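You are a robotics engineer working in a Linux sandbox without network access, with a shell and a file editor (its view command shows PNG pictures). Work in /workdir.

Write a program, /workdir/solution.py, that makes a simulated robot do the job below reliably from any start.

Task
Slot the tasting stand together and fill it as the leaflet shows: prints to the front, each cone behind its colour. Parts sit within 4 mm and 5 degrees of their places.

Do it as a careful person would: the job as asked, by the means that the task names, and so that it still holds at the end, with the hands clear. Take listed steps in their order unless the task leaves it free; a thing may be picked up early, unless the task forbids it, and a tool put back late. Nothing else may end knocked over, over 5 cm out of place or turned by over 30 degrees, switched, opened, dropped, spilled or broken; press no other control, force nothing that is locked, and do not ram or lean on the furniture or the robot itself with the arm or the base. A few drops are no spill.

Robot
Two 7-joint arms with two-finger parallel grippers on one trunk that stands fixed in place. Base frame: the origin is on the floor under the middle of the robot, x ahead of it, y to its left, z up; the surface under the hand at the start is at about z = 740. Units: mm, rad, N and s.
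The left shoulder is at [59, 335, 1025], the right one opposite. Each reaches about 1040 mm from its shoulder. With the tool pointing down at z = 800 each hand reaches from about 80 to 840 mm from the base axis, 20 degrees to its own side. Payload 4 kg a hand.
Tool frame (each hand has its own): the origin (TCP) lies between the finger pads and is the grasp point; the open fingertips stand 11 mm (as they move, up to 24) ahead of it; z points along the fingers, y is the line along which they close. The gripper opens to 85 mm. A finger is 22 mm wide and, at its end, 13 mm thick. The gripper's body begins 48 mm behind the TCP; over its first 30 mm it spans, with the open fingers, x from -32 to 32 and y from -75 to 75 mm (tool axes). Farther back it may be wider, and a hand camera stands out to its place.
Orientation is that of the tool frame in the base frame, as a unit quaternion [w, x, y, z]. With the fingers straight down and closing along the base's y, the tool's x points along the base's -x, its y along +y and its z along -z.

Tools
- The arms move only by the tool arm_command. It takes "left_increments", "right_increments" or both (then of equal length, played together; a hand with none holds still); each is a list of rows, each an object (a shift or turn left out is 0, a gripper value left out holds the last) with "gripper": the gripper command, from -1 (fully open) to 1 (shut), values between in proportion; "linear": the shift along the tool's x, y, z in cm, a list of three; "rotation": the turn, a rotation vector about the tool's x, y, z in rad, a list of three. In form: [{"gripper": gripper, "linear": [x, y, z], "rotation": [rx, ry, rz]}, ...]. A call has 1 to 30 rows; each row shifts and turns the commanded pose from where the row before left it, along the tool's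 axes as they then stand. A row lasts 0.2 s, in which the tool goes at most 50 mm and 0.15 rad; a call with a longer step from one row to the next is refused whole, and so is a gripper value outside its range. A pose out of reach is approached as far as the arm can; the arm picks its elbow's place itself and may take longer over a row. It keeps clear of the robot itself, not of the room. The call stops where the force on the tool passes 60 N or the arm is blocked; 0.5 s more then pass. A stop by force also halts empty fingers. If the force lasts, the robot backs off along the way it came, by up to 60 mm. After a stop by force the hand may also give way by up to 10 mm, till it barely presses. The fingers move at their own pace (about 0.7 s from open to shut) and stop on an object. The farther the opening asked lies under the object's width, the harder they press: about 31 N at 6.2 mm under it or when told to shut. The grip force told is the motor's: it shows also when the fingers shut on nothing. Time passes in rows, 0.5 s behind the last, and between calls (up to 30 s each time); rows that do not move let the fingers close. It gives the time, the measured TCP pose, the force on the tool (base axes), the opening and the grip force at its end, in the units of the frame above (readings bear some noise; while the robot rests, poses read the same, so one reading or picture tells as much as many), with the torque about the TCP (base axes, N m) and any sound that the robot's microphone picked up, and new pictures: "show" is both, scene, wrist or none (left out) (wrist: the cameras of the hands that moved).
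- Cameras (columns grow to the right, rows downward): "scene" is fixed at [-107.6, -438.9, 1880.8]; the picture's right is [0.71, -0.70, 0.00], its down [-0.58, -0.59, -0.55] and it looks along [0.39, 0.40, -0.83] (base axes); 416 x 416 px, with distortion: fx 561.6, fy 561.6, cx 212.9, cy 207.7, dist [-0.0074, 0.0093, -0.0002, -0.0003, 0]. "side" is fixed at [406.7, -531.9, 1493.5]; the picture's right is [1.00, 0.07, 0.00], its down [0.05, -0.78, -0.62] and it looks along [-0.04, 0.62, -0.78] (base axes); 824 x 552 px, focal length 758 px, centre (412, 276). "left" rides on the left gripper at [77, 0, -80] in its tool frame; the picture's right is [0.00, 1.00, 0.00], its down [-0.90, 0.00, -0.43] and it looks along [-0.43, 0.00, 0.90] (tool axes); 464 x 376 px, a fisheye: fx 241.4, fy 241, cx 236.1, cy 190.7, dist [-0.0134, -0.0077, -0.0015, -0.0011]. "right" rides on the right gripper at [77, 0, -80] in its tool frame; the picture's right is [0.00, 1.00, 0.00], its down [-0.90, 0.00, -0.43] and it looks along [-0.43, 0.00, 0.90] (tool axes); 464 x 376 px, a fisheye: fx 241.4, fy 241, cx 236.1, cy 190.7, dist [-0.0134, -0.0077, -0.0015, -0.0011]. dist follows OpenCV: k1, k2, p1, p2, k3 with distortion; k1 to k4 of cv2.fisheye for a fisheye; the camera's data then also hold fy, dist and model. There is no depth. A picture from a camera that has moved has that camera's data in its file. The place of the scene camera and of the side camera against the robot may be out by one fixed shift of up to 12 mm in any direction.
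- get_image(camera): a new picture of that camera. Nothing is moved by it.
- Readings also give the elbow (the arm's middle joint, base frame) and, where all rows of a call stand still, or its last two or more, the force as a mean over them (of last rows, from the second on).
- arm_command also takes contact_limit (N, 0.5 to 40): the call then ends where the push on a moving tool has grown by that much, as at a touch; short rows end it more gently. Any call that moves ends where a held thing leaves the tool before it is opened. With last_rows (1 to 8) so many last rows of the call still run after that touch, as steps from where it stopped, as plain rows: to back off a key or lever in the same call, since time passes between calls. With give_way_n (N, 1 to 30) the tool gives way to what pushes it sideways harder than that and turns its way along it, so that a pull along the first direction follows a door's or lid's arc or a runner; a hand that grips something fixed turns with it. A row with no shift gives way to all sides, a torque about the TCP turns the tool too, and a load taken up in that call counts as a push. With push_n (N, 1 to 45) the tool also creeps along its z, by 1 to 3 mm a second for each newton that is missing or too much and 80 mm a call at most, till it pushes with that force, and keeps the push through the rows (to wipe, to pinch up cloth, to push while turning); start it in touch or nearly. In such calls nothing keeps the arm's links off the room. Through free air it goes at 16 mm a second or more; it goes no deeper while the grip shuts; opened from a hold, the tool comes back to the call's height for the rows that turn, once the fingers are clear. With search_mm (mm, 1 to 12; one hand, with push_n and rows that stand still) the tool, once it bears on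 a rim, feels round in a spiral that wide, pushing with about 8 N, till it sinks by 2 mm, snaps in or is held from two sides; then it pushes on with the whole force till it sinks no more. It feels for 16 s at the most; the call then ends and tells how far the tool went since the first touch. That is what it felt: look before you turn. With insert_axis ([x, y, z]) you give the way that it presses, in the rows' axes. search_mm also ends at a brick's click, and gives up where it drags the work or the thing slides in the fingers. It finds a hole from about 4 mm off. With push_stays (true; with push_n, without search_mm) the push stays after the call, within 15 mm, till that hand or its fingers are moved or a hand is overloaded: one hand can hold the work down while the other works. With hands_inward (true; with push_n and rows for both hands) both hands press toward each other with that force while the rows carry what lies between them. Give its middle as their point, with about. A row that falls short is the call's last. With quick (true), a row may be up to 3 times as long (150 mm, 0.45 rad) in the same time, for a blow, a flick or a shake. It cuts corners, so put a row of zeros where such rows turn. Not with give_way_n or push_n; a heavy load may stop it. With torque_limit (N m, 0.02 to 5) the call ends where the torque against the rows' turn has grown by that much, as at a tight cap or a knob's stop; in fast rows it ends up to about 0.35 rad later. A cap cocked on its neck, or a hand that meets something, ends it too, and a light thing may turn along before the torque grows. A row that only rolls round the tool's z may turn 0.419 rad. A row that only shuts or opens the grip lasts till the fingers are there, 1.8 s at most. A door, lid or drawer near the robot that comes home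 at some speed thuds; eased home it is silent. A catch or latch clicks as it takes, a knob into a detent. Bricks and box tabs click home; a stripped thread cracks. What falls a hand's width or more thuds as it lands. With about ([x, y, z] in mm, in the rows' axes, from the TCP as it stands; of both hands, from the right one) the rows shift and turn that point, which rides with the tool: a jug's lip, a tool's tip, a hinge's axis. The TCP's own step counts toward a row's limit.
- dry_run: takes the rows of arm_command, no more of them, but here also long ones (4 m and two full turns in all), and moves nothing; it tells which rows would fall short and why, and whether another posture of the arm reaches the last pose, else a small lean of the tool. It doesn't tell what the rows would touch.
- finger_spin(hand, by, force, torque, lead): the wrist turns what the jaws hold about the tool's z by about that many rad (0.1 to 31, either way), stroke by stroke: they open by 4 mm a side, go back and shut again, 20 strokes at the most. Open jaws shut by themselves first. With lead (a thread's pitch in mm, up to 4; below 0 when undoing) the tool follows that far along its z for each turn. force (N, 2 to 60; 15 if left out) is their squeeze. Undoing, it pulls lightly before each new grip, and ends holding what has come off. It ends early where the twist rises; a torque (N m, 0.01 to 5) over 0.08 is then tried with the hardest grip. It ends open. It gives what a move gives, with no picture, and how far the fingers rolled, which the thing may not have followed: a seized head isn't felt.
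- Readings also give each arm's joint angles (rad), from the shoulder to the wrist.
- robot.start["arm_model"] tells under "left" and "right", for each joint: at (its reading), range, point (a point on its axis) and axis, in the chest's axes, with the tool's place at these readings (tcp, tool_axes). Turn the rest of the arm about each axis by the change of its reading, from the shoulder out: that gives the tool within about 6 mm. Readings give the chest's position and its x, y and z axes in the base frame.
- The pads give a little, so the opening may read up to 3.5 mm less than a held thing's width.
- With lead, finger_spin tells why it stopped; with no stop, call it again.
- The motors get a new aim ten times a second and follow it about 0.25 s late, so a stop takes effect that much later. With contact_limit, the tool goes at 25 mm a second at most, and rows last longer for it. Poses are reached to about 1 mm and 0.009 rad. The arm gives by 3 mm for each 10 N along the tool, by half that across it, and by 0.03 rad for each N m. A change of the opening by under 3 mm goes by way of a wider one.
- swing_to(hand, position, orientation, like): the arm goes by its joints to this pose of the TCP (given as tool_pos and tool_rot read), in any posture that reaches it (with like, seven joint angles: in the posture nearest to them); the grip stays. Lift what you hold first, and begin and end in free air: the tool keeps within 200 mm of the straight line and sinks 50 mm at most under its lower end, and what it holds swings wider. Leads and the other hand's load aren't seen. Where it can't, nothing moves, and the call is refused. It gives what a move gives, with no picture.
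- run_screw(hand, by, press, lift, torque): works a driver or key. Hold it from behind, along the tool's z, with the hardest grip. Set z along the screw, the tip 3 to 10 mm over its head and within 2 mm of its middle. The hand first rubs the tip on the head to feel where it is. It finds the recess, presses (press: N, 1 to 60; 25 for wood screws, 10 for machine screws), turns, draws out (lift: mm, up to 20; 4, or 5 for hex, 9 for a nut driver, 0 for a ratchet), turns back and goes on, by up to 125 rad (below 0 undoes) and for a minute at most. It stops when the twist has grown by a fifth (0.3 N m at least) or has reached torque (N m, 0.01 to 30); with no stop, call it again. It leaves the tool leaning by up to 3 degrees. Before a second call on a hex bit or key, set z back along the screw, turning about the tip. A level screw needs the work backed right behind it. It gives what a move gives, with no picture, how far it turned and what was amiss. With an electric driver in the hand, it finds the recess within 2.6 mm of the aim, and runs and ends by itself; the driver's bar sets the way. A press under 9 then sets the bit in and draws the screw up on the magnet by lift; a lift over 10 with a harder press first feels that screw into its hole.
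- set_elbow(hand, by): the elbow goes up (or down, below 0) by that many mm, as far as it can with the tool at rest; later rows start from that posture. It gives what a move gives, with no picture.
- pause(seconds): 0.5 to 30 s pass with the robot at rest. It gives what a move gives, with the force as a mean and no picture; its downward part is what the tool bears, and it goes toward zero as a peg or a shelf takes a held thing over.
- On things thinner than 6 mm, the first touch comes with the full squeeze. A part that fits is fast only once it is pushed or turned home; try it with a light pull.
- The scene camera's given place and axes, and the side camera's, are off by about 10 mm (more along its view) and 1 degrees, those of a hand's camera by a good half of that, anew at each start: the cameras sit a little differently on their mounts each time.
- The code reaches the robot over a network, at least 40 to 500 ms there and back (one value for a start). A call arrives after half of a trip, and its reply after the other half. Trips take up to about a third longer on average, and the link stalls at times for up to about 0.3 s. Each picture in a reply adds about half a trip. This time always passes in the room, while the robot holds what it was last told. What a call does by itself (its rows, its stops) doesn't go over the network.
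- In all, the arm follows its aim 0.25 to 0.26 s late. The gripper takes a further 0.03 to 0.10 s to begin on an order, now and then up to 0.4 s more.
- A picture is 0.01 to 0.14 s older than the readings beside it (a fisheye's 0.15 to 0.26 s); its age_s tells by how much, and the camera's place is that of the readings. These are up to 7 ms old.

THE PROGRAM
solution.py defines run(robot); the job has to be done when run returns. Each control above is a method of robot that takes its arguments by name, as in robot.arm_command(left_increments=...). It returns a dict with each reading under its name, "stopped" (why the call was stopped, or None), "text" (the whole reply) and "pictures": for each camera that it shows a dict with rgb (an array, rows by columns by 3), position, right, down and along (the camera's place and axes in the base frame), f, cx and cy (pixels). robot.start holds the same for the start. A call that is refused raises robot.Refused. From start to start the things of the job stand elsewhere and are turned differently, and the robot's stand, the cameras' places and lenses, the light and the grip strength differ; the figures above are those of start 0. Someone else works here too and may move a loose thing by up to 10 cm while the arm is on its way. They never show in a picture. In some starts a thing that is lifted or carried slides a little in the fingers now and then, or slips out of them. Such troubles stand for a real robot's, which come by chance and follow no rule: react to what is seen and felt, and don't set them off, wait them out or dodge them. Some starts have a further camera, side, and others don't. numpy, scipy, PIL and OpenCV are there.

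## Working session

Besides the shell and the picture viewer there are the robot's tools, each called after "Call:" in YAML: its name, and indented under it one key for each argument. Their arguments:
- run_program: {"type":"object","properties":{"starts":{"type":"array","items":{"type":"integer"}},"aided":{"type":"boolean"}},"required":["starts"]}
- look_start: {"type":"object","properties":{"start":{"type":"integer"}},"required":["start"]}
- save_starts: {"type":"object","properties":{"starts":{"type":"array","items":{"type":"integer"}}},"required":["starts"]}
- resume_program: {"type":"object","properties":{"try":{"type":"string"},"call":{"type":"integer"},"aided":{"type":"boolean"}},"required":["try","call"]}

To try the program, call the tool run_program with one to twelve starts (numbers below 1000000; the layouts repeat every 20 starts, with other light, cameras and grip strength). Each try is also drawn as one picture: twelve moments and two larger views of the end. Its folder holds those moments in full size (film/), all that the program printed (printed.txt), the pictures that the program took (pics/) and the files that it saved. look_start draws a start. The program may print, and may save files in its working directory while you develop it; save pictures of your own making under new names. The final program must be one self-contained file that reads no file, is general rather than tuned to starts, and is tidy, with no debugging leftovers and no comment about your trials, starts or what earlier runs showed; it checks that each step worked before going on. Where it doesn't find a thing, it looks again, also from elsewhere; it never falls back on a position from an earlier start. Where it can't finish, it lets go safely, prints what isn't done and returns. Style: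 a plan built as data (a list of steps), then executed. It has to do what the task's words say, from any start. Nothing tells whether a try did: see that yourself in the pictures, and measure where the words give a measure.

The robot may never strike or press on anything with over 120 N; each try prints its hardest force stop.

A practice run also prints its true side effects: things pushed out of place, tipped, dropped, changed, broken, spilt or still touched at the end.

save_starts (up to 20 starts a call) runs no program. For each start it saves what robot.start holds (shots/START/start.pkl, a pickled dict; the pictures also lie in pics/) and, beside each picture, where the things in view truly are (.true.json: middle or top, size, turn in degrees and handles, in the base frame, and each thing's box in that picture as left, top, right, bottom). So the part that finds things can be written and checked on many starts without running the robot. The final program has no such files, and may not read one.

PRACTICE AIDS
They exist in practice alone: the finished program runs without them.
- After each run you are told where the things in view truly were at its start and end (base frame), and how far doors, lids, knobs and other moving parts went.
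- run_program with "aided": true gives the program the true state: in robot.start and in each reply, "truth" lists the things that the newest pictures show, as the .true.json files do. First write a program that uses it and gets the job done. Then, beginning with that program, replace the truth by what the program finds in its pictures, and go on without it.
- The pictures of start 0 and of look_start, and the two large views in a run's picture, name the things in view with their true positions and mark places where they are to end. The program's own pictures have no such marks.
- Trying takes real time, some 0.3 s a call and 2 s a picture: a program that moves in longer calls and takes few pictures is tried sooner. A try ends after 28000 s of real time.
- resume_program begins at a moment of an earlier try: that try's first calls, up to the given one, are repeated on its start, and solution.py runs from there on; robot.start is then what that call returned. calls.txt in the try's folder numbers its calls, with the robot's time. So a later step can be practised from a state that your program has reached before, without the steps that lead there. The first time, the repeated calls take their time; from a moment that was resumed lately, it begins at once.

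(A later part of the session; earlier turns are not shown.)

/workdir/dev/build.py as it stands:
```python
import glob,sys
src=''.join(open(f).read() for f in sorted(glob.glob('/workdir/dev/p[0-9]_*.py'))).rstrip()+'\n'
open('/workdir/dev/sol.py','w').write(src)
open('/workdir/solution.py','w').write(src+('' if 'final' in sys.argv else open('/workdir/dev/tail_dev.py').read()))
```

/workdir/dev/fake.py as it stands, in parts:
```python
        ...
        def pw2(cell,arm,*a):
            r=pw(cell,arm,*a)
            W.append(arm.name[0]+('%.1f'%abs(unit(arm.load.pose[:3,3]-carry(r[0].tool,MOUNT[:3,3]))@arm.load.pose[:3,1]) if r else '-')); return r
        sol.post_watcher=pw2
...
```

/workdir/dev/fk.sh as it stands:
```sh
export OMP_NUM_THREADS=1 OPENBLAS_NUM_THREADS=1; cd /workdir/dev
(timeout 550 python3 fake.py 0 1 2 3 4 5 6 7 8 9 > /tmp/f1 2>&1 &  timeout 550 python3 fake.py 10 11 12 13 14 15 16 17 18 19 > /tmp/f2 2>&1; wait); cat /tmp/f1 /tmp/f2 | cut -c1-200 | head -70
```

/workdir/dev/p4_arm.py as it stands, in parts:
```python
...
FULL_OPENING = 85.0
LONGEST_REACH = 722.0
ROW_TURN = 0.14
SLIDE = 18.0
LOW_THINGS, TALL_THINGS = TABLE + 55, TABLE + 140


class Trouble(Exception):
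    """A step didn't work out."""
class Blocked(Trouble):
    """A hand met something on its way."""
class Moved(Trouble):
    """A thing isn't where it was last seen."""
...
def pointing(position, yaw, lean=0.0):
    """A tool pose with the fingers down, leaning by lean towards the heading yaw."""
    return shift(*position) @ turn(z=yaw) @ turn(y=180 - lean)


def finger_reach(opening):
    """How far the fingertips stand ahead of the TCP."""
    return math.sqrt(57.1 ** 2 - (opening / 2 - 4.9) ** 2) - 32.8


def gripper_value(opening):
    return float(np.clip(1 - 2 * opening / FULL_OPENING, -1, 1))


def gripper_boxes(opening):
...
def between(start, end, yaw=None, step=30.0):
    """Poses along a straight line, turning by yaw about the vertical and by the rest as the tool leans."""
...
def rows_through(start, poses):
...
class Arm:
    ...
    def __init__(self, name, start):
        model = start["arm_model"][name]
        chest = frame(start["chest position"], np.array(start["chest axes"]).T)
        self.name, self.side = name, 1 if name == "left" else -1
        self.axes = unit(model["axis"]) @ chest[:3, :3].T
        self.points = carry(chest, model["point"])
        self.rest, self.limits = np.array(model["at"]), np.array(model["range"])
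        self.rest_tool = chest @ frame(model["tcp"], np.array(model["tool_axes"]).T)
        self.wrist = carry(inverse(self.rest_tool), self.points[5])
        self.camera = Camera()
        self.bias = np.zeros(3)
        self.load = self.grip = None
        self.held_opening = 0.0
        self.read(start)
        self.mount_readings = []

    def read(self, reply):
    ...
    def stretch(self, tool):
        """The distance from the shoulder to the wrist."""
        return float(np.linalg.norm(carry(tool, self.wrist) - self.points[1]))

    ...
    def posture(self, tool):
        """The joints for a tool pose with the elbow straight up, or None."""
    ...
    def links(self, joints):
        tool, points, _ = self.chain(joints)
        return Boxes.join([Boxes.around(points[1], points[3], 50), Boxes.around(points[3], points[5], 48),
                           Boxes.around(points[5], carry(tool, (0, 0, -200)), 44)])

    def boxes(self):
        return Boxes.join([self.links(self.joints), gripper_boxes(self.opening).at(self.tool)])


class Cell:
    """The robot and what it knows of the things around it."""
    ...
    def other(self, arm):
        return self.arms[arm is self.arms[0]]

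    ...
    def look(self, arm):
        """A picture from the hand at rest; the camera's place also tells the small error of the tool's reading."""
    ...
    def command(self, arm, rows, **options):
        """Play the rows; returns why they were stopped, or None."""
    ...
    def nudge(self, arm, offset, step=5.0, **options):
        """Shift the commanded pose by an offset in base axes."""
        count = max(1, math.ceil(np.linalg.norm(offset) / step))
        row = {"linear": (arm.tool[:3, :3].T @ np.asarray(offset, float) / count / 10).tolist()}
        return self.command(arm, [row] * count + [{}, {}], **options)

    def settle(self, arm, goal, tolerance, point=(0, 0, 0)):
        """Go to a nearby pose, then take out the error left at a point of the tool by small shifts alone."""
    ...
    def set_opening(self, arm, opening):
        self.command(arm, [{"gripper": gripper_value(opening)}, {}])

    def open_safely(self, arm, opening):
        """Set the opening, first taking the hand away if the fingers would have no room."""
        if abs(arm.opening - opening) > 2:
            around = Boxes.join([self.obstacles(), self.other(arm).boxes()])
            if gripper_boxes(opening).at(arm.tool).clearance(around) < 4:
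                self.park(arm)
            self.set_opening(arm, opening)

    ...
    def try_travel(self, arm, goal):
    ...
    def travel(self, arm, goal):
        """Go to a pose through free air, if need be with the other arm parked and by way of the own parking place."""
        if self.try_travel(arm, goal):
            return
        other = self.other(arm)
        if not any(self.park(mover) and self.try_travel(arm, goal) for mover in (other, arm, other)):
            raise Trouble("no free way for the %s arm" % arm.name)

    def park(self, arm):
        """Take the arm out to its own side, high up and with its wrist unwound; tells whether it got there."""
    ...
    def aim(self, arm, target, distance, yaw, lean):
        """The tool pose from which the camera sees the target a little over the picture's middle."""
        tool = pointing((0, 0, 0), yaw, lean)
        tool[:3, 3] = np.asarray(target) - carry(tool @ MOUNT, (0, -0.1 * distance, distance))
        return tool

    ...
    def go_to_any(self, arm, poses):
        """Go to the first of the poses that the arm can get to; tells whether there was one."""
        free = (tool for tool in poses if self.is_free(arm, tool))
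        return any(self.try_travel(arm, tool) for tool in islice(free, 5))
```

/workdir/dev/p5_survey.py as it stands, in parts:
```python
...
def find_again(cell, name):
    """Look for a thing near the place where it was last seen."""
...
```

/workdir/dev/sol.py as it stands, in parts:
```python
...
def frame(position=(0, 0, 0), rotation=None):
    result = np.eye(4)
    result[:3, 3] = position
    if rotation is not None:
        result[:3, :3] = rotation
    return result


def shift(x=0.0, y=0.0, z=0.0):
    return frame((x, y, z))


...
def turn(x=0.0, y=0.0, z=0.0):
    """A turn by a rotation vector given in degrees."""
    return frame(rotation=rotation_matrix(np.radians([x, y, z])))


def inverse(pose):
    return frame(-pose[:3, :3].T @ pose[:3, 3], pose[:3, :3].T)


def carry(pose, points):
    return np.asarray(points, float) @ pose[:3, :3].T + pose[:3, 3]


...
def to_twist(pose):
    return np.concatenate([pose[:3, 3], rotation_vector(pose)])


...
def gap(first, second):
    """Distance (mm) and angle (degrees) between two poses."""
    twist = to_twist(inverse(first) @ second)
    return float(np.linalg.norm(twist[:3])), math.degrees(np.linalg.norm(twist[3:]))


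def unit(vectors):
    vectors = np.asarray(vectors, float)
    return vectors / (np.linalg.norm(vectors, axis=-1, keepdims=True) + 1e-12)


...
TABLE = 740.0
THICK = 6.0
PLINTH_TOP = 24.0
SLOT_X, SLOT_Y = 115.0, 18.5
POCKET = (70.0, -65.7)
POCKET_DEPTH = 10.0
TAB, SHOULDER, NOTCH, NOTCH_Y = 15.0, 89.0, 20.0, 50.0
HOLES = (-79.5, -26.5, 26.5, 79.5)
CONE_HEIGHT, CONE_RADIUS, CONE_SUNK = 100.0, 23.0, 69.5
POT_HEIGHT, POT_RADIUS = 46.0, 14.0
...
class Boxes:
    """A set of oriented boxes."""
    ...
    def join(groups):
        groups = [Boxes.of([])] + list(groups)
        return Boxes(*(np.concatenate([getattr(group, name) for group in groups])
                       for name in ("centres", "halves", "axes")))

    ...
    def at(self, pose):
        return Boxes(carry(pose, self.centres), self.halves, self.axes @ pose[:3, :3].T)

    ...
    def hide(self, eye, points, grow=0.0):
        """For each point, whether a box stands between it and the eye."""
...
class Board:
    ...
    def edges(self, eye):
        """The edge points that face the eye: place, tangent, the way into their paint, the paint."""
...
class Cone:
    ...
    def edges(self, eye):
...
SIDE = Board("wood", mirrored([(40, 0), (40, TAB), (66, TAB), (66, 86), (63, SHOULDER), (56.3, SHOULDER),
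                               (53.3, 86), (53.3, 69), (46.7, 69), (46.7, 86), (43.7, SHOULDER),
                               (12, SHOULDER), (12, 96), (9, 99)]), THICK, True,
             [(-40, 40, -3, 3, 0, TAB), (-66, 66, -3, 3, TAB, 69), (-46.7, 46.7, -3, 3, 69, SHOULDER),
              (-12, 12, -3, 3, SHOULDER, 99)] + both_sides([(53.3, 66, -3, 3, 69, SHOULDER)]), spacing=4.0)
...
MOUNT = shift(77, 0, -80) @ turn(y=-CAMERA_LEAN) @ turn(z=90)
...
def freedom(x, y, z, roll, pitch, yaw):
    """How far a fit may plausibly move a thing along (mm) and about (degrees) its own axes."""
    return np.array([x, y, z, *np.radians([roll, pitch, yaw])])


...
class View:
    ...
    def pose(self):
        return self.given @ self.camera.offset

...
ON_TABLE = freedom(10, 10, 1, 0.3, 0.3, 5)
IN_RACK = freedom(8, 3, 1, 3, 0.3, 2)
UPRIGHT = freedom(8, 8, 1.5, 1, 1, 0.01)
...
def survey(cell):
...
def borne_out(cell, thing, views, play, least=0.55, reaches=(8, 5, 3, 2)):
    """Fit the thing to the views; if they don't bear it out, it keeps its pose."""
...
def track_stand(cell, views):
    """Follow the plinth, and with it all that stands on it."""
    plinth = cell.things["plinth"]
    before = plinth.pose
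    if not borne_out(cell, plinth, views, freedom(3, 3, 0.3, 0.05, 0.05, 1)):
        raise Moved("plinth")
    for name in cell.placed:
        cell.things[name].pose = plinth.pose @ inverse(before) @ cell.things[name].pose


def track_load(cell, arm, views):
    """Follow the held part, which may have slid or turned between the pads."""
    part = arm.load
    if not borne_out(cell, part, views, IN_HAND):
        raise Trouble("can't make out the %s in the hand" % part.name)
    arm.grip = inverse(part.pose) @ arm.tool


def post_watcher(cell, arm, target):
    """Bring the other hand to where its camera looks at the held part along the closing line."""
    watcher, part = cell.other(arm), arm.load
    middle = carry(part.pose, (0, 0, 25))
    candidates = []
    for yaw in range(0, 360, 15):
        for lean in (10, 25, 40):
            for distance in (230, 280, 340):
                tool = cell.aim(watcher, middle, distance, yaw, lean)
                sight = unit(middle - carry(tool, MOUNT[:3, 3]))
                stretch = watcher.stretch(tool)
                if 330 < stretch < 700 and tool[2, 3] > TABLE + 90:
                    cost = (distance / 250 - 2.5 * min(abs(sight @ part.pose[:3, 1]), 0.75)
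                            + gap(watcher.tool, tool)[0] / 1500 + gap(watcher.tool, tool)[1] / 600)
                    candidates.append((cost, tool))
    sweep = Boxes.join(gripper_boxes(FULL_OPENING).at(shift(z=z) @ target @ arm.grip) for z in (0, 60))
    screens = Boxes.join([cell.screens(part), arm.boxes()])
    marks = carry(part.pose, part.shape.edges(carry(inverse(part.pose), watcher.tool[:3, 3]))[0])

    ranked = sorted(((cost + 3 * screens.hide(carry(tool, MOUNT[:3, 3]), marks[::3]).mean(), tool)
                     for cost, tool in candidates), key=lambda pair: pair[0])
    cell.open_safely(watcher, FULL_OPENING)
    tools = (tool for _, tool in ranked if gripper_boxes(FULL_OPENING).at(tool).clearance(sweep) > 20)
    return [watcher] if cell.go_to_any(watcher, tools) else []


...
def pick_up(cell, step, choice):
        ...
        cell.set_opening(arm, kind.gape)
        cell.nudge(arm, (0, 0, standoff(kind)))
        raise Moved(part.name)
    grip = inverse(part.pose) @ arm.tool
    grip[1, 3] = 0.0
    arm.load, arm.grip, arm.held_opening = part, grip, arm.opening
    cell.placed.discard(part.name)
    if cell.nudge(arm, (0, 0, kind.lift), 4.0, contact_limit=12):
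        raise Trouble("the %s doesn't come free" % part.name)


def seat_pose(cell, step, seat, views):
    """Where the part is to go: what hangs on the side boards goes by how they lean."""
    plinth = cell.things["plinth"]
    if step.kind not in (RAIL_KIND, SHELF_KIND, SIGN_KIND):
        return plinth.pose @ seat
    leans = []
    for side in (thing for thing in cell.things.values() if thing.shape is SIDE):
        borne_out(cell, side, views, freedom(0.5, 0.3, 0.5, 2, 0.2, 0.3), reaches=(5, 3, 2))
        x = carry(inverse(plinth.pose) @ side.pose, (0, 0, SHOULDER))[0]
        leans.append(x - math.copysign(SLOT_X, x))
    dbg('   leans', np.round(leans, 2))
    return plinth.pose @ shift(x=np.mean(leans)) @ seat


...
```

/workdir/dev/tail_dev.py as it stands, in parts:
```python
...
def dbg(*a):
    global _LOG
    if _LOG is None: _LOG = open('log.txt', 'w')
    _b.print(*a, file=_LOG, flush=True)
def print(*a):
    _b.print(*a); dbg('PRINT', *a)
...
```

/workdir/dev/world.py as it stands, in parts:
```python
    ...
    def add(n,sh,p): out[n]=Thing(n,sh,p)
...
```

```bash
cd /workdir/dev; cat > p6_job.py <<'E'
# ---------------------------------------------------------------- the plan

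LEANS = (0, -15, 15, -30, 30)
ANY_TURN = tuple(range(0, 360, 15))


@dataclass(eq=False)
class Kind:
    """How a kind of part is handled. The fingers close along its y."""
    width: float        # between the pads
    gape: float         # the opening on the way to it and from it
    height: float       # of the point where it is held, over its origin
    bites: tuple        # how far the fingertips may reach past that point, the best first
    top: float          # its own height
    lift: float         # the rise that takes it clear of where it waits or sits
    depth: float        # how far over its seat it first meets the stand
    press: float        # the force that seats it; 0 for what just rests there
    symmetry: tuple     # the turns that leave it the same
    play: np.ndarray    # its freedom where it waits


@dataclass(eq=False)
class Step:
    part: str
    kind: Kind
    seat: np.ndarray    # in the plinth's frame
    halts: tuple = ()   # seats where it may change hands if no single hand can do the step


SIDE_KIND = Kind(THICK, 14, SHOULDER, (25, 11), 99, 32, TAB, 8, (0, 180), IN_RACK)
RAIL_KIND = Kind(THICK, 24, 38, (14, 10), 50, 46, 2 * NOTCH, 8, (0,), IN_RACK)
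SIGN_KIND = Kind(THICK, 24, 110, (15,), 134, 46, 2 * NOTCH, 8, (0,), IN_RACK)
SHELF_KIND = Kind(52, 62, 3, (13, 9), THICK, 25, 9, 6, (0, 180), ON_TABLE)
CONE_KIND = Kind(2 * CONE_RADIUS, 56, CONE_HEIGHT, (23, 17, 11), CONE_HEIGHT, 85, CONE_SUNK, 0, ANY_TURN, UPRIGHT)
POT_KIND = Kind(2 * POT_RADIUS, 40, 31, (13, 7), 58, 30, POCKET_DEPTH, 5, ANY_TURN, UPRIGHT)

SIDE_FOOT = PLINTH_TOP - TAB
HUNG = SIDE_FOOT + SHOULDER - 2 * NOTCH
SHELF_FOOT = SIDE_FOOT + SHOULDER


def make_plan(cell, colours):
    """The leaflet's steps. Cones go into every other hole first, which leaves the fingers the most room."""
    plinth, rack = cell.things["plinth"], cell.things["rack"]
    near, far = sorted((shift(x, SLOT_Y, SIDE_FOOT) @ turn(z=90) for x in (-SLOT_X, SLOT_X)),
                       key=lambda seat: gap(plinth.pose @ seat, rack.pose)[0])
    return [
        Step("front side board", SIDE_KIND, far, (near,)),
        Step("rear side board", SIDE_KIND, near),
        Step("label rail", RAIL_KIND, shift(0, SLOT_Y - NOTCH_Y, HUNG)),
        Step("cone shelf", SHELF_KIND, shift(0, SLOT_Y, SHELF_FOOT)),
        Step("sign board", SIGN_KIND, shift(0, SLOT_Y + NOTCH_Y, HUNG)),
        *[Step(colours[hole] + " cone", CONE_KIND, shift(HOLES[hole], SLOT_Y, SHELF_FOOT + THICK - CONE_SUNK))
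          for hole in (0, 2, 1, 3)],
        Step("toothpick pot", POT_KIND, shift(*POCKET, PLINTH_TOP - POCKET_DEPTH)),
    ]


# ---------------------------------------------------------------- choosing a hand and a hold


@dataclass
class Choice:
    cost: float
    arm: Arm
    grip: np.ndarray    # the tool in the part's frame
    standoff: float     # how far over its hold the hand stops to look
    take: np.ndarray    # the turn of the part's frame for picking it up
    seat: np.ndarray    # the part's place in the plinth's frame


def holds(kind):
    """The ways to hold a part, the best first: (cost, the tool in its frame, the standoff)."""
    flips = (0,) if 180 in kind.symmetry else (0, 180)
    return sorted(((abs(lean) / 12 + (kind.bites[0] - bite) / 8,
                    shift(z=kind.height) @ pointing((0, 0, 0), flip, lean) @ shift(z=bite - finger_reach(kind.width)),
                    kind.top - kind.height + bite + 22)
                   for lean in LEANS for flip in flips for bite in kind.bites), key=lambda hold: hold[0])


def finger_play(kind):
    return (kind.gape - kind.width) / 2 - 1.8


def evasion(tool, hand, obstacles, play):
    """The shift along the closing line, within the play, that keeps the hand clearest: (clearance, shift)."""
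    best = (-np.inf, 0.0)
    for y in sorted(set(np.linspace(-play, play, 5)), key=abs):
        clearance = hand.at(tool @ shift(y=y)).clearance(obstacles, 5.0)
        if clearance > best[0] + 0.1:
            best = (clearance, y)
        if clearance >= 5.0 or clearance < -2 * play:
            break
    return best


def release_height(tool, kind, obstacles):
    """How far over its seat a part that just rests there is let go, so that the fingers stay clear."""
    if kind.press:
        return 0.0
    hand = gripper_boxes(kind.gape)
    height = 0.0
    while height < 22:
        missing = 2.0 - hand.at(shift(z=height) @ tool).clearance(obstacles, 5.0)
        if missing <= 0:
            return height
        height += max(missing, 1.0)
    return 0.0


def strain(arm, tool, kind, rise, obstacles, play=0.0):
    """How awkward it is to come down on a pose from so far above; infinite if it can't be done."""
    top = shift(z=rise) @ tool
    if arm.stretch(top) > LONGEST_REACH:
        return np.inf
    hand = gripper_boxes(kind.gape)
    clearance = np.inf
    for height in (0, rise / 3, 2 * rise / 3, rise):
        clearance = min(clearance, evasion(shift(z=height) @ tool, hand, obstacles, play)[0])
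        if clearance < 0.5:
            return np.inf
    postures = [arm.posture(pose) for pose in (tool, top)]
    if any(joints is None for joints in postures) or arm.links(postures[0])[1:].clearance(obstacles) < 15:
        return np.inf
    return (max(arm.stretch(top) - 650, 0) / 25 + max(380 - arm.stretch(tool), 0) / 25 + (5 - clearance) / 2
            + 4 * max(abs(postures[0][6]) - 2.2, 0) + max(-arm.side * tool[1, 3] - 100, 0) / 60)


def easiest(options):
    """The least of (cost, angle) pairs, stopping at the first that costs next to nothing."""
    best = (np.inf, 0)
    for option in options:
        best = min(best, option)
        if best[0] < 0.05:
            break
    return best


def choose(cell, step):
    """The easiest way for one hand to take the part to its seat, or None."""
    part, plinth, kind = cell.things[step.part], cell.things["plinth"], step.kind
    obstacles = cell.obstacles(part)

    def placing(arm, grip, angle):
        tool = plinth.pose @ step.seat @ turn(z=angle) @ grip
        early = release_height(tool, kind, obstacles)
        return strain(arm, shift(z=early) @ tool, kind, kind.depth + HOVER - early, obstacles) + early / 4

    best = None
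    for own, grip, standoff in holds(kind):
        for arm in cell.arms:
            if best and best.cost <= own:
                return best
            picking, take = easiest((strain(arm, part.pose @ turn(z=angle) @ grip, kind, max(standoff, kind.lift),
                                            obstacles, finger_play(kind)), angle) for angle in kind.symmetry)
            if own + picking < (best.cost if best else np.inf):
                setting, put = easiest((placing(arm, grip, angle), angle) for angle in kind.symmetry)
                if own + picking + setting < (best.cost if best else np.inf):
                    best = Choice(own + picking + setting, arm, grip, standoff, turn(z=take), step.seat @ turn(z=put))
    return best


E
cat > p7_hands.py <<'E'
# ---------------------------------------------------------------- keeping track

IN_HAND = freedom(4, 0.7, 4, 1, 4, 0.7)
IN_SEAT = freedom(3, 3, 3, 3, 3, 1)
ROUND_IN_SEAT = freedom(3, 3, 3, 3, 3, 0.01)


def track_stand(cell, views):
    """Follow the plinth, and with it all that stands on it."""
    plinth = cell.things["plinth"]
    before = plinth.pose
    if not borne_out(cell, plinth, views, freedom(3, 3, 0.3, 0.05, 0.05, 1)):
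        raise Moved("plinth")
    for name in cell.placed:
        cell.things[name].pose = plinth.pose @ inverse(before) @ cell.things[name].pose


def track_load(cell, arm, views):
    """Follow the held part, which may have slid or turned between the pads."""
    part = arm.load
    pads = shift(*carry(arm.grip, (0, 0, 12)))
    guesses = [shift(z=-slide) @ part.pose @ pads @ turn(y=pitch) @ inverse(pads)
               for slide in (0, 6, 12, 18, 24, -8) for pitch in (0, -6, 6)]
    if not borne_out(cell, part, views, IN_HAND, guesses[1:], 0.45):
        raise Trouble("can't make out the %s in the hand" % part.name)
    arm.grip = inverse(part.pose) @ arm.tool


def post_watcher(cell, arm, target):
    """Bring the other hand to where its camera looks at the held part along the closing line."""
    watcher, part = cell.other(arm), arm.load
    middle = carry(part.pose, (0, 0, 0))
    screens = Boxes.join([cell.screens(part), arm.boxes()])
    marks = carry(part.pose, part.shape.edges(carry(inverse(part.pose), watcher.tool[:3, 3]))[0])[::3]
    ranked = []
    for yaw in range(0, 360, 15):
        for lean in (10, 25, 40):
            for distance in (230, 280, 340):
                tool = cell.aim(watcher, middle, distance, yaw, lean)
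                eye = carry(tool, MOUNT[:3, 3])
                if 330 < watcher.stretch(tool) < 700 and tool[2, 3] > TABLE + 90:
                    way, swing = gap(watcher.tool, tool)
                    ranked.append((distance / 250 - 2.5 * min(abs(unit(middle - eye) @ part.pose[:3, 1]), 0.75)
                                   + way / 1500 + swing / 600 + 3 * screens.hide(eye, marks).mean(), tool))
    ranked.sort(key=lambda pair: pair[0])
    cell.open_safely(watcher, FULL_OPENING)
    hand = gripper_boxes(FULL_OPENING)
    sweep = Boxes.join(hand.at(shift(z=z) @ target @ arm.grip) for z in (0, 60))
    tools = [tool for _, tool in ranked if hand.at(tool).clearance(sweep) > 20]
    if cell.go_to_any(watcher, tools) or cell.park(watcher) and cell.go_to_any(watcher, tools):
        return [watcher]
    return []


# ---------------------------------------------------------------- picking up and putting down

FEELERS = ((0, 0), (0, 0), (0, 1), (0, -1), (1, 0), (-1, 0), (0.9, 0.9), (-0.9, -0.9), (0.9, -0.9), (-0.9, 0.9))


def approach(cell, step, choice):
    """Come down on the part, looking at it first from over the tall things and then from close by."""
    arm, part = choice.arm, cell.things[step.part]
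    hold = part.pose @ choice.grip
    highs = [rise for rise in np.arange(TALL_THINGS + 40 - hold[2, 3], choice.standoff + 20, -20)
             if arm.stretch(shift(z=rise) @ hold) < LONGEST_REACH - 5]
    for rise in highs[:1] + [choice.standoff]:
        goal = shift(z=rise) @ part.pose @ choice.grip
        if highs and rise == choice.standoff:
            cell.settle(arm, goal, 3.0)
        else:
            cell.travel(arm, goal)
        views = [cell.look(arm)]
        if not borne_out(cell, part, views, step.kind.play, least=0.45):
            raise Moved(part.name)
    for name in set(RACK_BOARDS) - cell.placed - {part.name} if part.name in RACK_BOARDS else ():
        borne_out(cell, cell.things[name], views, IN_RACK)


def pick_up(cell, step, choice):
    arm, kind, part = choice.arm, step.kind, cell.things[step.part]
    part.pose = part.pose @ choice.take
    cell.open_safely(arm, kind.gape)
    approach(cell, step, choice)
    hold = part.pose @ choice.grip
    hand, obstacles = gripper_boxes(kind.gape), cell.obstacles(part)
    over = shift(z=choice.standoff - 19) @ hold
    wide = evasion(over, hand, obstacles, 8.0)[1]
    aside = evasion(hold, hand, obstacles, finger_play(kind))[1]
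    cell.settle(arm, shift(z=19) @ over @ shift(y=wide), 2.0)
    cell.settle(arm, over @ shift(y=wide), 1.5)
    cell.settle(arm, over @ shift(y=aside), 0.6)
    if cell.nudge(arm, (0, 0, hold[2, 3] - arm.tool[2, 3]), 3.0, contact_limit=5):
        raise Blocked("the fingers met something beside the " + part.name)
    rows = rows_through(arm.tool, between(arm.tool, frame(hold[:3, 3], arm.tool[:3, :3]), step=1.0))
    rows[0]["gripper"] = gripper_value(kind.width + 3)
    cell.command(arm, rows + [{}, {"gripper": 1}, {}, {}])
    if not kind.width - 4.5 < arm.opening < kind.width + 2.5:
        cell.set_opening(arm, kind.gape)
        raise Moved(part.name)
    grip = inverse(part.pose) @ arm.tool
    grip[1, 3] = 0.0
    arm.load, arm.grip, arm.held_opening, arm.source = part, grip, arm.opening, part.pose
    cell.placed.discard(part.name)
    if cell.nudge(arm, (0, 0, kind.lift), 4.0, contact_limit=12):
        put_back(cell, arm, kind)
        raise Trouble("the %s doesn't come free" % part.name)


def seat_pose(cell, step, seat, views):
    """Where the part is to go: what hangs on the side boards goes by how they lean."""
    plinth = cell.things["plinth"]
    if step.kind not in (RAIL_KIND, SHELF_KIND, SIGN_KIND):
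        return plinth.pose @ seat
    leans = []
    for side in (thing for thing in cell.things.values() if thing.shape is SIDE):
        borne_out(cell, side, views, freedom(0.5, 0.3, 0.5, 2, 0.2, 0.3), reaches=(5, 3, 2))
        x = carry(inverse(plinth.pose) @ side.pose, (0, 0, SHOULDER))[0]
        leans.append(x - math.copysign(SLOT_X, x))
    dbg('   leans', np.round(leans, 2))
    return plinth.pose @ shift(x=np.mean(leans)) @ seat


def line_up(cell, step, choice, lookers, feeler):
    """Hold the part just over its seat, correcting by what the cameras see; returns the seat."""
    arm = choice.arm
    for _ in range(4):
        views = [cell.look(looker) for looker in lookers]
        track_stand(cell, views)
        track_load(cell, arm, views)
        target = seat_pose(cell, step, choice.seat, views) @ shift(*feeler)
        hover = shift(z=step.kind.depth + 3.5) @ target
        distance, angle = gap(arm.load.pose, hover)
        dbg('   off', to_twist(inverse(hover) @ arm.load.pose) * [1, 1, 1, 57.3, 57.3, 57.3])
        cell.settle(arm, hover @ arm.grip, 0.3 if distance < 6 else 1.0, inverse(arm.grip)[:3, 3])
        if distance < 3 and angle < 1.0:
            break
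    return target


def lower(cell, step, arm, target):
    """Let the part down and tell whether it got to its seat; if not, lift it off again."""
    kind, part = step.kind, arm.load
    if not kind.press:
        early = release_height(target @ arm.grip, kind, cell.obstacles(part))
        dbg('   early', early)
        for height in (12, 1):
            cell.settle(arm, shift(z=early + height) @ target @ arm.grip, 0.5, inverse(arm.grip)[:3, 3])
        return True
    cell.nudge(arm, (0, 0, target[2, 3] - part.pose[2, 3] - 4), 1.5, contact_limit=kind.press)
    short = part.pose[2, 3] - target[2, 3]
    dbg('   short', round(short, 1), (inverse(target) @ part.pose)[:2, 3])
    if short < 3:
        return True
    cell.nudge(arm, (0, 0, kind.depth + 4 - short), 3.0)
    return False


def let_go(cell, arm, kind):
    arm.load = None
    cell.command(arm, [{"gripper": gripper_value(kind.width + 3.5)}, {}, {"gripper": gripper_value(kind.gape)}, {}])
    cell.nudge(arm, (0, 0, kind.top - kind.height + kind.bites[0] + 15), 5.0, contact_limit=10)


def check_seated(cell, step, seat, lookers):
    part = cell.things[step.part]
    cell.placed.add(part.name)
    views = [cell.look(looker) for looker in lookers]
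    track_stand(cell, views)
    target = part.pose = cell.things["plinth"].pose @ seat
    guesses = [shift(z=z) @ target @ turn(y=pitch) for z in (6, 12, 20) for pitch in (0, -4, 4)]
    seen = borne_out(cell, part, views, ROUND_IN_SEAT if step.kind.symmetry is ANY_TURN else IN_SEAT, guesses, 0.45)
    middle = shift(z=step.kind.top / 2)
    distance, angle = gap(target @ middle, part.pose @ middle)
    dbg('   SEATED', part.name, seen, to_twist(inverse(target @ middle) @ part.pose @ middle) * [1, 1, 1, 57.3, 57.3, 57.3])
    if not seen or distance > 3.2 or angle > 4:
        cell.placed.discard(part.name)
        raise Trouble("the %s doesn't sit right" % part.name)


def put_down(cell, step, choice):
    arm = choice.arm
    target = cell.things["plinth"].pose @ choice.seat
    cell.travel(arm, shift(z=step.kind.depth + HOVER) @ target @ arm.grip)
    lookers = [arm] + post_watcher(cell, arm, target)
    if not any(lower(cell, step, arm, line_up(cell, step, choice, lookers, feeler)) for feeler in FEELERS):
        raise Trouble("the %s doesn't go in" % step.part)
    let_go(cell, arm, step.kind)
    check_seated(cell, step, choice.seat, lookers)


def put_back(cell, arm, kind):
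    """Set the held part down where it came from, or else right where it is."""
    place = arm.source @ arm.grip
    if np.linalg.norm((place - arm.tool)[:2, 3]) > 5:
        cell.try_travel(arm, shift(z=kind.lift + SLIDE) @ place)
    cell.nudge(arm, (0, 0, TABLE - arm.load.pose[2, 3]), 2.0, contact_limit=5)
    let_go(cell, arm, kind)


# ---------------------------------------------------------------- the job

ATTEMPTS = 5


def draw_back(cell):
    """Raise the hands that are down among the things."""
    for arm in cell.arms:
        if not arm.load and arm.tool[2, 3] < TALL_THINGS + 40:
            cell.nudge(arm, (0, 0, 45), contact_limit=15)


def perform(cell, step):
    """Do one step, looking and trying again where something goes wrong."""
    choice = trouble = None
    for _ in range(ATTEMPTS):
        try:
            if trouble:
                draw_back(cell)
            if isinstance(trouble, (Moved, Lost)):
                find_again(cell, trouble.name)
            if not (choice and choice.arm.load):
                choice = choose(cell, step) or change_hands(cell, step)
                dbg('   choice', choice.arm.name, round(choice.cost, 1), choice.grip[:3, 2], choice.standoff)
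                pick_up(cell, step, choice)
            put_down(cell, step, choice)
            return
        except Trouble as error:
            dbg('TROUBLE', repr(error))
            trouble = error
    raise trouble


def change_hands(cell, step):
    """Take the part to a halt on its way; returns how to go on from there."""
    for seat in step.halts:
        halt = Step(step.part, step.kind, seat)
        if choose(cell, halt):
            perform(cell, halt)
            choice = choose(cell, step)
            if choice:
                return choice
    raise Trouble("no hand can take the %s to its place" % step.part)


def run(robot):
    cell = Cell(robot)
    plan, done = [], 0
    try:
        plan = make_plan(cell, survey(cell))
        for step in plan:
            dbg('STEP', step.part)
            perform(cell, step)
            done += 1
        print("The stand is built and filled.")
    except Trouble as trouble:
        print("Stopped: %s. Not done: %s." % (trouble, ", ".join(step.part for step in plan[done:]) or "the whole job"))
        for arm in cell.arms:
            if arm.load:
                put_back(cell, arm, plan[done].kind)
    for arm in cell.arms + cell.arms[:1]:
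        cell.park(arm)
E
python3 - <<'E'
def sub(f,a,b):
    s=open(f).read(); assert s.count(a)==1,(f,a,s.count(a)); open(f,'w').write(s.replace(a,b))
sub('p4_arm.py','SLIDE = 18.0\n','SLIDE = 18.0\nHOVER = SLIDE + 8\n')
sub('p4_arm.py','self.load = self.grip = None','self.load = self.grip = self.source = None')
sub('build.py',"open('/workdir/dev/sol.py','w').write(src)","""open('/workdir/dev/sol.py','w').write(src)
if 'final' in sys.argv: src=''.join(l for l in src.splitlines(True) if not l.lstrip().startswith('dbg('))""")
sub('fake.py',"W.append(arm.name[0]+","W.append(arm.name[0]+")
E
python3 build.py; bash fk.sh
```

```text
The stand is built and filled.
0 ok l0.7 l0.9 l0.8 r0.7 l0.9 r0.9 r0.9 r0.8 r0.8 l0.9 sim 489s calls 158 cpu 103s q3 1.2
The stand is built and filled.
1 ok l0.9 l0.9 l0.9 l0.9 l0.9 r0.9 r0.9 r0.9 r0.9 r0.9 sim 465s calls 148 cpu 53s q3 1.2
The stand is built and filled.
2 ok l0.7 l0.9 l0.7 r0.7 l0.9 r0.9 r0.9 r0.9 r0.9 l0.9 sim 501s calls 158 cpu 121s q3 1.3
The stand is built and filled.
3 ok l0.8 l0.8 l0.9 l0.9 l0.9 r0.9 r0.8 r0.9 r0.9 r0.9 sim 473s calls 151 cpu 52s q3 1.1
The stand is built and filled.
4 ok l0.9 l0.9 l0.9 r0.9 l0.9 r0.9 r0.9 r0.9 r0.9 r0.9 sim 490s calls 156 cpu 60s q3 1.3
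The stand is built and filled.
5 ok l0.9 l0.9 l0.8 r0.9 l0.8 r0.7 r0.9 r0.9 r0.9 l0.9 sim 504s calls 157 cpu 86s q3 1.3
The stand is built and filled.
10 ok r0.9 l0.9 l0.8 r0.9 l0.9 r0.9 r0.9 r0.9 r0.9 r0.9 sim 522s calls 160 cpu 76s q3 1.2
The stand is built and filled.
11 ok l0.8 l0.9 l0.8 r0.9 l0.8 r0.8 r0.7 r0.8 r0.7 r0.5 sim 491s calls 155 cpu 68s q3 1.1
The stand is built and filled.
12 ok r0.9 l0.8 l0.8 r0.9 l0.9 r0.9 r0.9 r0.8 r0.9 r0.9 sim 509s calls 157 cpu 75s q3 1.4
The stand is built and filled.
13 ok l0.9 l0.9 l0.8 l0.9 l0.9 r0.9 r0.9 r0.9 r0.9 l0.9 sim 467s calls 150 cpu 73s q3 1.2
The stand is built and filled.
14 ok l0.8 l0.9 l0.7 r0.8 l0.9 r0.9 r0.9 r0.9 r0.9 l0.9 sim 500s calls 157 cpu 103s q3 1.3
The stand is built and filled.
15 ok l0.7 l0.9 l0.7 r0.9 l0.8 r0.9 r0.9 r0.9 r0.9 l0.9 sim 498s calls 156 cpu 129s q3 1.6
```

```bash
cd /workdir/dev; export OMP_NUM_THREADS=1 OPENBLAS_NUM_THREADS=1; (timeout 1500 python3 fake.py 19 16 9 18 17 6 7 8 > /tmp/f1 2>&1 &)
```

```text
(no output)
```

Call:
run_program:
  starts: [0,1,2,3,4,5]

```text
start 0: the program ran to its end; ended at 173 s after 46 calls; force stops 0; side effects: none; picture: runs/013_start0/film.png
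truly, at the start (base frame, mm): stand plinth middle [402.0, -9.0, 752.0], turned -92.0 degrees; side board middle [446.0, 304.0, 795.0], turned -75.0 degrees; side board middle [487.0, 315.0, 795.0], turned -75.0 degrees; label rail middle [406.0, 293.0, 771.0], turned -75.0 degrees; sign board middle [528.0, 326.0, 813.0], turned -75.0 degrees; cone shelf middle [260.0, 316.0, 757.0], turned -86.0 degrees; red sample cone middle [451.0, -218.0, 806.0], turned -83.0 degrees; yellow sample cone middle [300.0, -237.0, 806.0], turned -83.0 degrees; green sample cone middle [526.0, -209.0, 806.0], turned -83.0 degrees; blue sample cone middle [375.0, -227.0, 806.0], turned -83.0 degrees; toothpick pot middle [529.0, -5.0, 769.0], turned -116.0 degrees; cone carrier middle [413.0, -223.0, 782.0], turned -83.0 degrees; board rest middle [467.0, 310.0, 752.0], turned -75.0 degrees; leaflet middle [697.0, -14.0, 873.0], turned -92.0 degrees; shelf rest middle [260.0, 316.0, 747.0], turned -86.0 degrees; cover knob middle [506.0, 500.0, 753.0], turned 90.0 degrees
truly, at the end (base frame, mm): stand plinth middle [402.0, -9.0, 752.0], turned -92.0 degrees; side board middle [446.0, 304.0, 795.0], turned -75.0 degrees; side board middle [487.0, 315.0, 795.0], turned -75.0 degrees; label rail middle [406.0, 293.0, 771.0], turned -75.0 degrees; sign board middle [528.0, 326.0, 813.0], turned -75.0 degrees; cone shelf middle [260.0, 316.0, 757.0], turned -86.0 degrees; red sample cone middle [451.0, -218.0, 806.0], turned -83.0 degrees; yellow sample cone middle [300.0, -237.0, 806.0], turned -83.0 degrees; green sample cone middle [526.0, -209.0, 806.0], turned -83.0 degrees; blue sample cone middle [375.0, -227.0, 806.0], turned -83.0 degrees; toothpick pot middle [529.0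, -5.0, 769.0], turned -116.0 degrees; press arm middle [466.0, -595.0, 827.0], turned -90.0 degrees; pink snack pot middle [280.0, 610.0, 765.0], turned -88.0 degrees; red snack pot middle [280.0, 723.0, 765.0], turned -87.0 degrees; teal snack pot middle [393.0, 610.0, 765.0], turned -94.0 degrees; cloth cover middle [466.0, -610.0, 798.0], turned -90.0 degrees
Stopped: can't find the cones. Not done: the whole job.

start 1: the program ran to its end; ended at 154 s after 45 calls; force stops 0; side effects: none; picture: runs/013_start1/film.png
truly, at the start (base frame, mm): stand plinth middle [550.0, -31.0, 752.0], turned -84.0 degrees; side board middle [539.0, 325.0, 795.0], turned -83.0 degrees; side board middle [581.0, 330.0, 795.0], turned -83.0 degrees; label rail middle [497.0, 320.0, 771.0], turned -83.0 degrees; sign board middle [622.0, 335.0, 813.0], turned -83.0 degrees; cone shelf middle [377.0, 233.0, 757.0], turned -102.0 degrees; red sample cone middle [544.0, -280.0, 806.0], turned -96.0 degrees; yellow sample cone middle [392.0, -264.0, 806.0], turned -96.0 degrees; green sample cone middle [619.0, -287.0, 806.0], turned -96.0 degrees; blue sample cone middle [468.0, -272.0, 806.0], turned -96.0 degrees; toothpick pot middle [404.0, -19.0, 769.0], turned 77.0 degrees; board rest middle [560.0, 328.0, 752.0], turned -83.0 degrees; shelf rest middle [377.0, 233.0, 747.0], turned -102.0 degrees; cone carrier middle [506.0, -276.0, 782.0], turned -96.0 degrees; seed jar middle [421.0, 500.0, 763.0], turned -90.0 degrees; jar lid middle [521.0, 500.0, 746.0], turned 90.0 degrees
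truly, at the end (base frame, mm): stand plinth middle [550.0, -31.0, 752.0], turned -84.0 degrees; side board middle [539.0, 325.0, 795.0], turned -83.0 degrees; side board middle [581.0, 330.0, 795.0], turned -83.0 degrees; label rail middle [497.0, 320.0, 771.0], turned -83.0 degrees; sign board middle [622.0, 335.0, 813.0], turned -83.0 degrees; cone shelf middle [377.0, 233.0, 757.0], turned -102.0 degrees; red sample cone middle [544.0, -280.0, 806.0], turned -96.0 degrees; yellow sample cone middle [392.0, -264.0, 806.0], turned -96.0 degrees; green sample cone middle [619.0, -287.0, 806.0], turned -96.0 degrees; blue sample cone middle [468.0, -272.0, 806.0], turned -96.0 degrees; toothpick pot middle [404.0, -19.0, 769.0], turned 77.0 degrees; pink snack pot middle [380.0, 610.0, 765.0], turned -88.0 degrees; red snack pot middle [380.0, 723.0, 765.0], turned -87.0 degrees; red scrap tray middle [389.0, -725.0, 751.0], turned -90.0 degrees; seed jar middle [421.0, 500.0, 763.0], turned -90.0 degrees; press arm middle [566.0, -595.0, 827.0], turned -90.0 degrees
Stopped: can't find the cones. Not done: the whole job.

start 2: the program ran to its end; ended at 32 s after 14 calls; force stops 0; side effects: none; picture: runs/013_start2/film.png
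truly, at the start (base frame, mm): stand plinth middle [403.0, -38.0, 752.0], turned -88.0 degrees; side board middle [416.0, 313.0, 795.0], turned -101.0 degrees; side board middle [458.0, 305.0, 795.0], turned -101.0 degrees; label rail middle [375.0, 320.0, 771.0], turned -101.0 degrees; sign board middle [499.0, 297.0, 813.0], turned -101.0 degrees; cone shelf middle [256.0, 296.0, 757.0], turned -89.0 degrees; red sample cone middle [439.0, -255.0, 806.0], turned -94.0 degrees; yellow sample cone middle [288.0, -244.0, 806.0], turned -94.0 degrees; green sample cone middle [515.0, -261.0, 806.0], turned -94.0 degrees; blue sample cone middle [364.0, -250.0, 806.0], turned -94.0 degrees; toothpick pot middle [274.0, -112.0, 769.0], turned 26.0 degrees; leaflet middle [679.0, -125.0, 873.0], turned -86.0 degrees; cone carrier middle [402.0, -253.0, 782.0], turned -94.0 degrees; board rest middle [437.0, 309.0, 752.0], turned -101.0 degrees; shelf rest middle [256.0, 296.0, 747.0], turned -89.0 degrees; cover knob middle [506.0, 500.0, 753.0], turned 90.0 degrees
truly, at the end (base frame, mm): stand plinth middle [403.0, -38.0, 752.0], turned -88.0 degrees; side board middle [416.0, 313.0, 795.0], turned -101.0 degrees; side board middle [458.0, 305.0, 795.0], turned -101.0 degrees; label rail middle [375.0, 320.0, 771.0], turned -101.0 degrees; sign board middle [499.0, 297.0, 813.0], turned -101.0 degrees; cone shelf middle [256.0, 296.0, 757.0], turned -89.0 degrees; red sample cone middle [439.0, -255.0, 806.0], turned -94.0 degrees; yellow sample cone middle [288.0, -244.0, 806.0], turned -94.0 degrees; green sample cone middle [515.0, -261.0, 806.0], turned -94.0 degrees; blue sample cone middle [364.0, -250.0, 806.0], turned -94.0 degrees; toothpick pot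 middle [274.0, -112.0, 769.0], turned 26.0 degrees; cone carrier middle [402.0, -253.0, 782.0], turned -94.0 degrees; leaflet middle [679.0, -125.0, 873.0], turned -86.0 degrees; press arm middle [466.0, -595.0, 827.0], turned -90.0 degrees; cloth cover middle [466.0, -610.0, 798.0], turned -90.0 degrees; red scrap tray middle [289.0, -725.0, 751.0], turned -90.0 degrees
Stopped: the plinth isn't where it was. Not done: the whole job.

start 3: the program ran to its end; ended at 144 s after 45 calls; force stops 0; side effects: none; picture: runs/013_start3/film.png
truly, at the start (base frame, mm): stand plinth middle [580.0, -62.0, 752.0], turned -86.0 degrees; side board middle [571.0, 259.0, 795.0], turned -83.0 degrees; side board middle [612.0, 265.0, 795.0], turned -83.0 degrees; label rail middle [529.0, 254.0, 771.0], turned -83.0 degrees; sign board middle [654.0, 270.0, 813.0], turned -83.0 degrees; cone shelf middle [429.0, 227.0, 757.0], turned -87.0 degrees; red sample cone middle [596.0, -308.0, 806.0], turned -98.0 degrees; yellow sample cone middle [446.0, -288.0, 806.0], turned -98.0 degrees; green sample cone middle [672.0, -318.0, 806.0], turned -98.0 degrees; blue sample cone middle [521.0, -298.0, 806.0], turned -98.0 degrees; toothpick pot middle [391.0, -54.0, 769.0], turned -167.0 degrees; cone carrier middle [559.0, -303.0, 782.0], turned -98.0 degrees; shelf rest middle [429.0, 227.0, 747.0], turned -87.0 degrees; board rest middle [592.0, 262.0, 752.0], turned -83.0 degrees; leaflet middle [835.0, -142.0, 873.0], turned -92.0 degrees; burnt heating bar middle [436.0, -495.0, 756.0], turned -90.0 degrees
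truly, at the end (base frame, mm): stand plinth middle [580.0, -62.0, 752.0], turned -86.0 degrees; side board middle [571.0, 259.0, 795.0], turned -83.0 degrees; side board middle [612.0, 265.0, 795.0], turned -83.0 degrees; label rail middle [529.0, 254.0, 771.0], turned -83.0 degrees; sign board middle [654.0, 270.0, 813.0], turned -83.0 degrees; cone shelf middle [429.0, 227.0, 757.0], turned -87.0 degrees; red sample cone middle [596.0, -308.0, 806.0], turned -98.0 degrees; yellow sample cone middle [446.0, -288.0, 806.0], turned -98.0 degrees; green sample cone middle [672.0, -318.0, 806.0], turned -98.0 degrees; blue sample cone middle [521.0, -298.0, 806.0], turned -98.0 degrees; toothpick pot middle [391.0, -54.0, 769.0], turned -167.0 degrees; red snack pot middle [430.0, 673.0, 765.0], turned -87.0 degrees; pink snack pot middle [430.0, 560.0, 765.0], turned -88.0 degrees; blue snack pot middle [430.0, 784.0, 765.0], turned -94.0 degrees; burnt heating bar middle [436.0, -495.0, 756.0], turned -90.0 degrees; red scrap tray middle [439.0, -775.0, 751.0], turned -90.0 degrees
Stopped: can't find the cones. Not done: the whole job.

start 4: the program ran to its end; ended at 155 s after 46 calls; force stops 0; side effects: none; picture: runs/013_start4/film.png
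truly, at the start (base frame, mm): stand plinth middle [502.0, -74.0, 752.0], turned -98.0 degrees; side board middle [482.0, 262.0, 795.0], turned -92.0 degrees; side board middle [524.0, 261.0, 795.0], turned -92.0 degrees; label rail middle [440.0, 263.0, 771.0], turned -92.0 degrees; sign board middle [566.0, 259.0, 813.0], turned -92.0 degrees; cone shelf middle [321.0, 263.0, 757.0], turned -81.0 degrees; red sample cone middle [467.0, -315.0, 806.0], turned -93.0 degrees; yellow sample cone middle [316.0, -308.0, 806.0], turned -93.0 degrees; green sample cone middle [543.0, -318.0, 806.0], turned -93.0 degrees; blue sample cone middle [392.0, -312.0, 806.0], turned -93.0 degrees; toothpick pot middle [323.0, -132.0, 769.0], turned 104.0 degrees; board rest middle [503.0, 261.0, 752.0], turned -92.0 degrees; cone carrier middle [430.0, -313.0, 782.0], turned -93.0 degrees; shelf rest middle [321.0, 263.0, 747.0], turned -81.0 degrees; cover knob middle [556.0, 450.0, 753.0], turned 90.0 degrees; leaflet middle [742.0, -43.0, 873.0], turned -88.0 degrees
truly, at the end (base frame, mm): stand plinth middle [502.0, -74.0, 752.0], turned -98.0 degrees; side board middle [482.0, 262.0, 795.0], turned -92.0 degrees; side board middle [524.0, 261.0, 795.0], turned -92.0 degrees; label rail middle [440.0, 263.0, 771.0], turned -92.0 degrees; sign board middle [566.0, 259.0, 813.0], turned -92.0 degrees; cone shelf middle [321.0, 263.0, 757.0], turned -81.0 degrees; red sample cone middle [467.0, -315.0, 806.0], turned -93.0 degrees; yellow sample cone middle [316.0, -308.0, 806.0], turned -93.0 degrees; green sample cone middle [543.0, -318.0, 806.0], turned -93.0 degrees; blue sample cone middle [392.0, -312.0, 806.0], turned -93.0 degrees; toothpick pot middle [323.0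, -132.0, 769.0], turned 104.0 degrees; red snack pot middle [330.0, 673.0, 765.0], turned -87.0 degrees; pink snack pot middle [330.0, 560.0, 765.0], turned -88.0 degrees; press arm middle [516.0, -645.0, 827.0], turned -90.0 degrees; blue snack pot middle [330.0, 784.0, 765.0], turned -94.0 degrees; burnt heating bar middle [336.0, -495.0, 756.0], turned -90.0 degrees
Stopped: can't find the cones. Not done: the whole job.

start 5: the program ran to its end; ended at 884 s after 366 calls; force stops 0; side effects: none; picture: runs/013_start5/film.png
truly, at the start (base frame, mm): stand plinth middle [580.0, -11.0, 752.0], turned -88.0 degrees; side board middle [516.0, 288.0, 795.0], turned -82.0 degrees; side board middle [557.0, 294.0, 795.0], turned -82.0 degrees; label rail middle [474.0, 282.0, 771.0], turned -82.0 degrees; sign board middle [599.0, 299.0, 813.0], turned -82.0 degrees; cone shelf middle [370.0, 212.0, 757.0], turned -101.0 degrees; red sample cone middle [568.0, -278.0, 806.0], turned -96.0 degrees; yellow sample cone middle [417.0, -263.0, 806.0], turned -96.0 degrees; green sample cone middle [644.0, -285.0, 806.0], turned -96.0 degrees; blue sample cone middle [492.0, -271.0, 806.0], turned -96.0 degrees; toothpick pot middle [432.0, -51.0, 769.0], turned 36.0 degrees; board rest middle [537.0, 291.0, 752.0], turned -82.0 degrees; shelf rest middle [370.0, 212.0, 747.0], turned -101.0 degrees; cone carrier middle [530.0, -274.0, 782.0], turned -96.0 degrees; seed jar middle [421.0, 500.0, 763.0], turned -90.0 degrees; jar lid middle [521.0, 500.0, 746.0], turned 90.0 degrees
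truly, at the end (base frame, mm): stand plinth middle [579.0, -9.0, 752.0], turned -88.0 degrees; side board middle [601.0, -124.0, 798.0], turned 2.0 degrees; side board middle [593.0, 106.0, 798.0], turned -178.0 degrees; label rail middle [547.0, -10.0, 824.0], turned 92.0 degrees; sign board middle [647.0, -7.0, 866.0], turned -88.0 degrees; cone shelf middle [597.0, -9.0, 842.0], turned -88.0 degrees; red sample cone middle [594.0, 71.0, 825.0], turned -19.0 degrees; yellow sample cone middle [595.0, 18.0, 825.0], turned 24.0 degrees; green sample cone middle [597.0, -35.0, 825.0], turned 25.0 degrees; blue sample cone middle [599.0, -88.0, 825.0], turned 39.0 degrees; toothpick pot middle [516.0, -80.0, 777.0], turned -173.0 degrees; pink snack pot middle [380.0, 610.0, 765.0], turned -88.0 degrees; red snack pot middle [380.0, 722.0, 765.0], turned -87.0 degrees; red scrap tray middle [389.0, -725.0, 751.0], turned -90.0 degrees; seed jar middle [421.0, 500.0, 763.0], turned -90.0 degrees; press arm middle [566.0, -595.0, 827.0], turned -90.0 degrees
The stand is built and filled.
```

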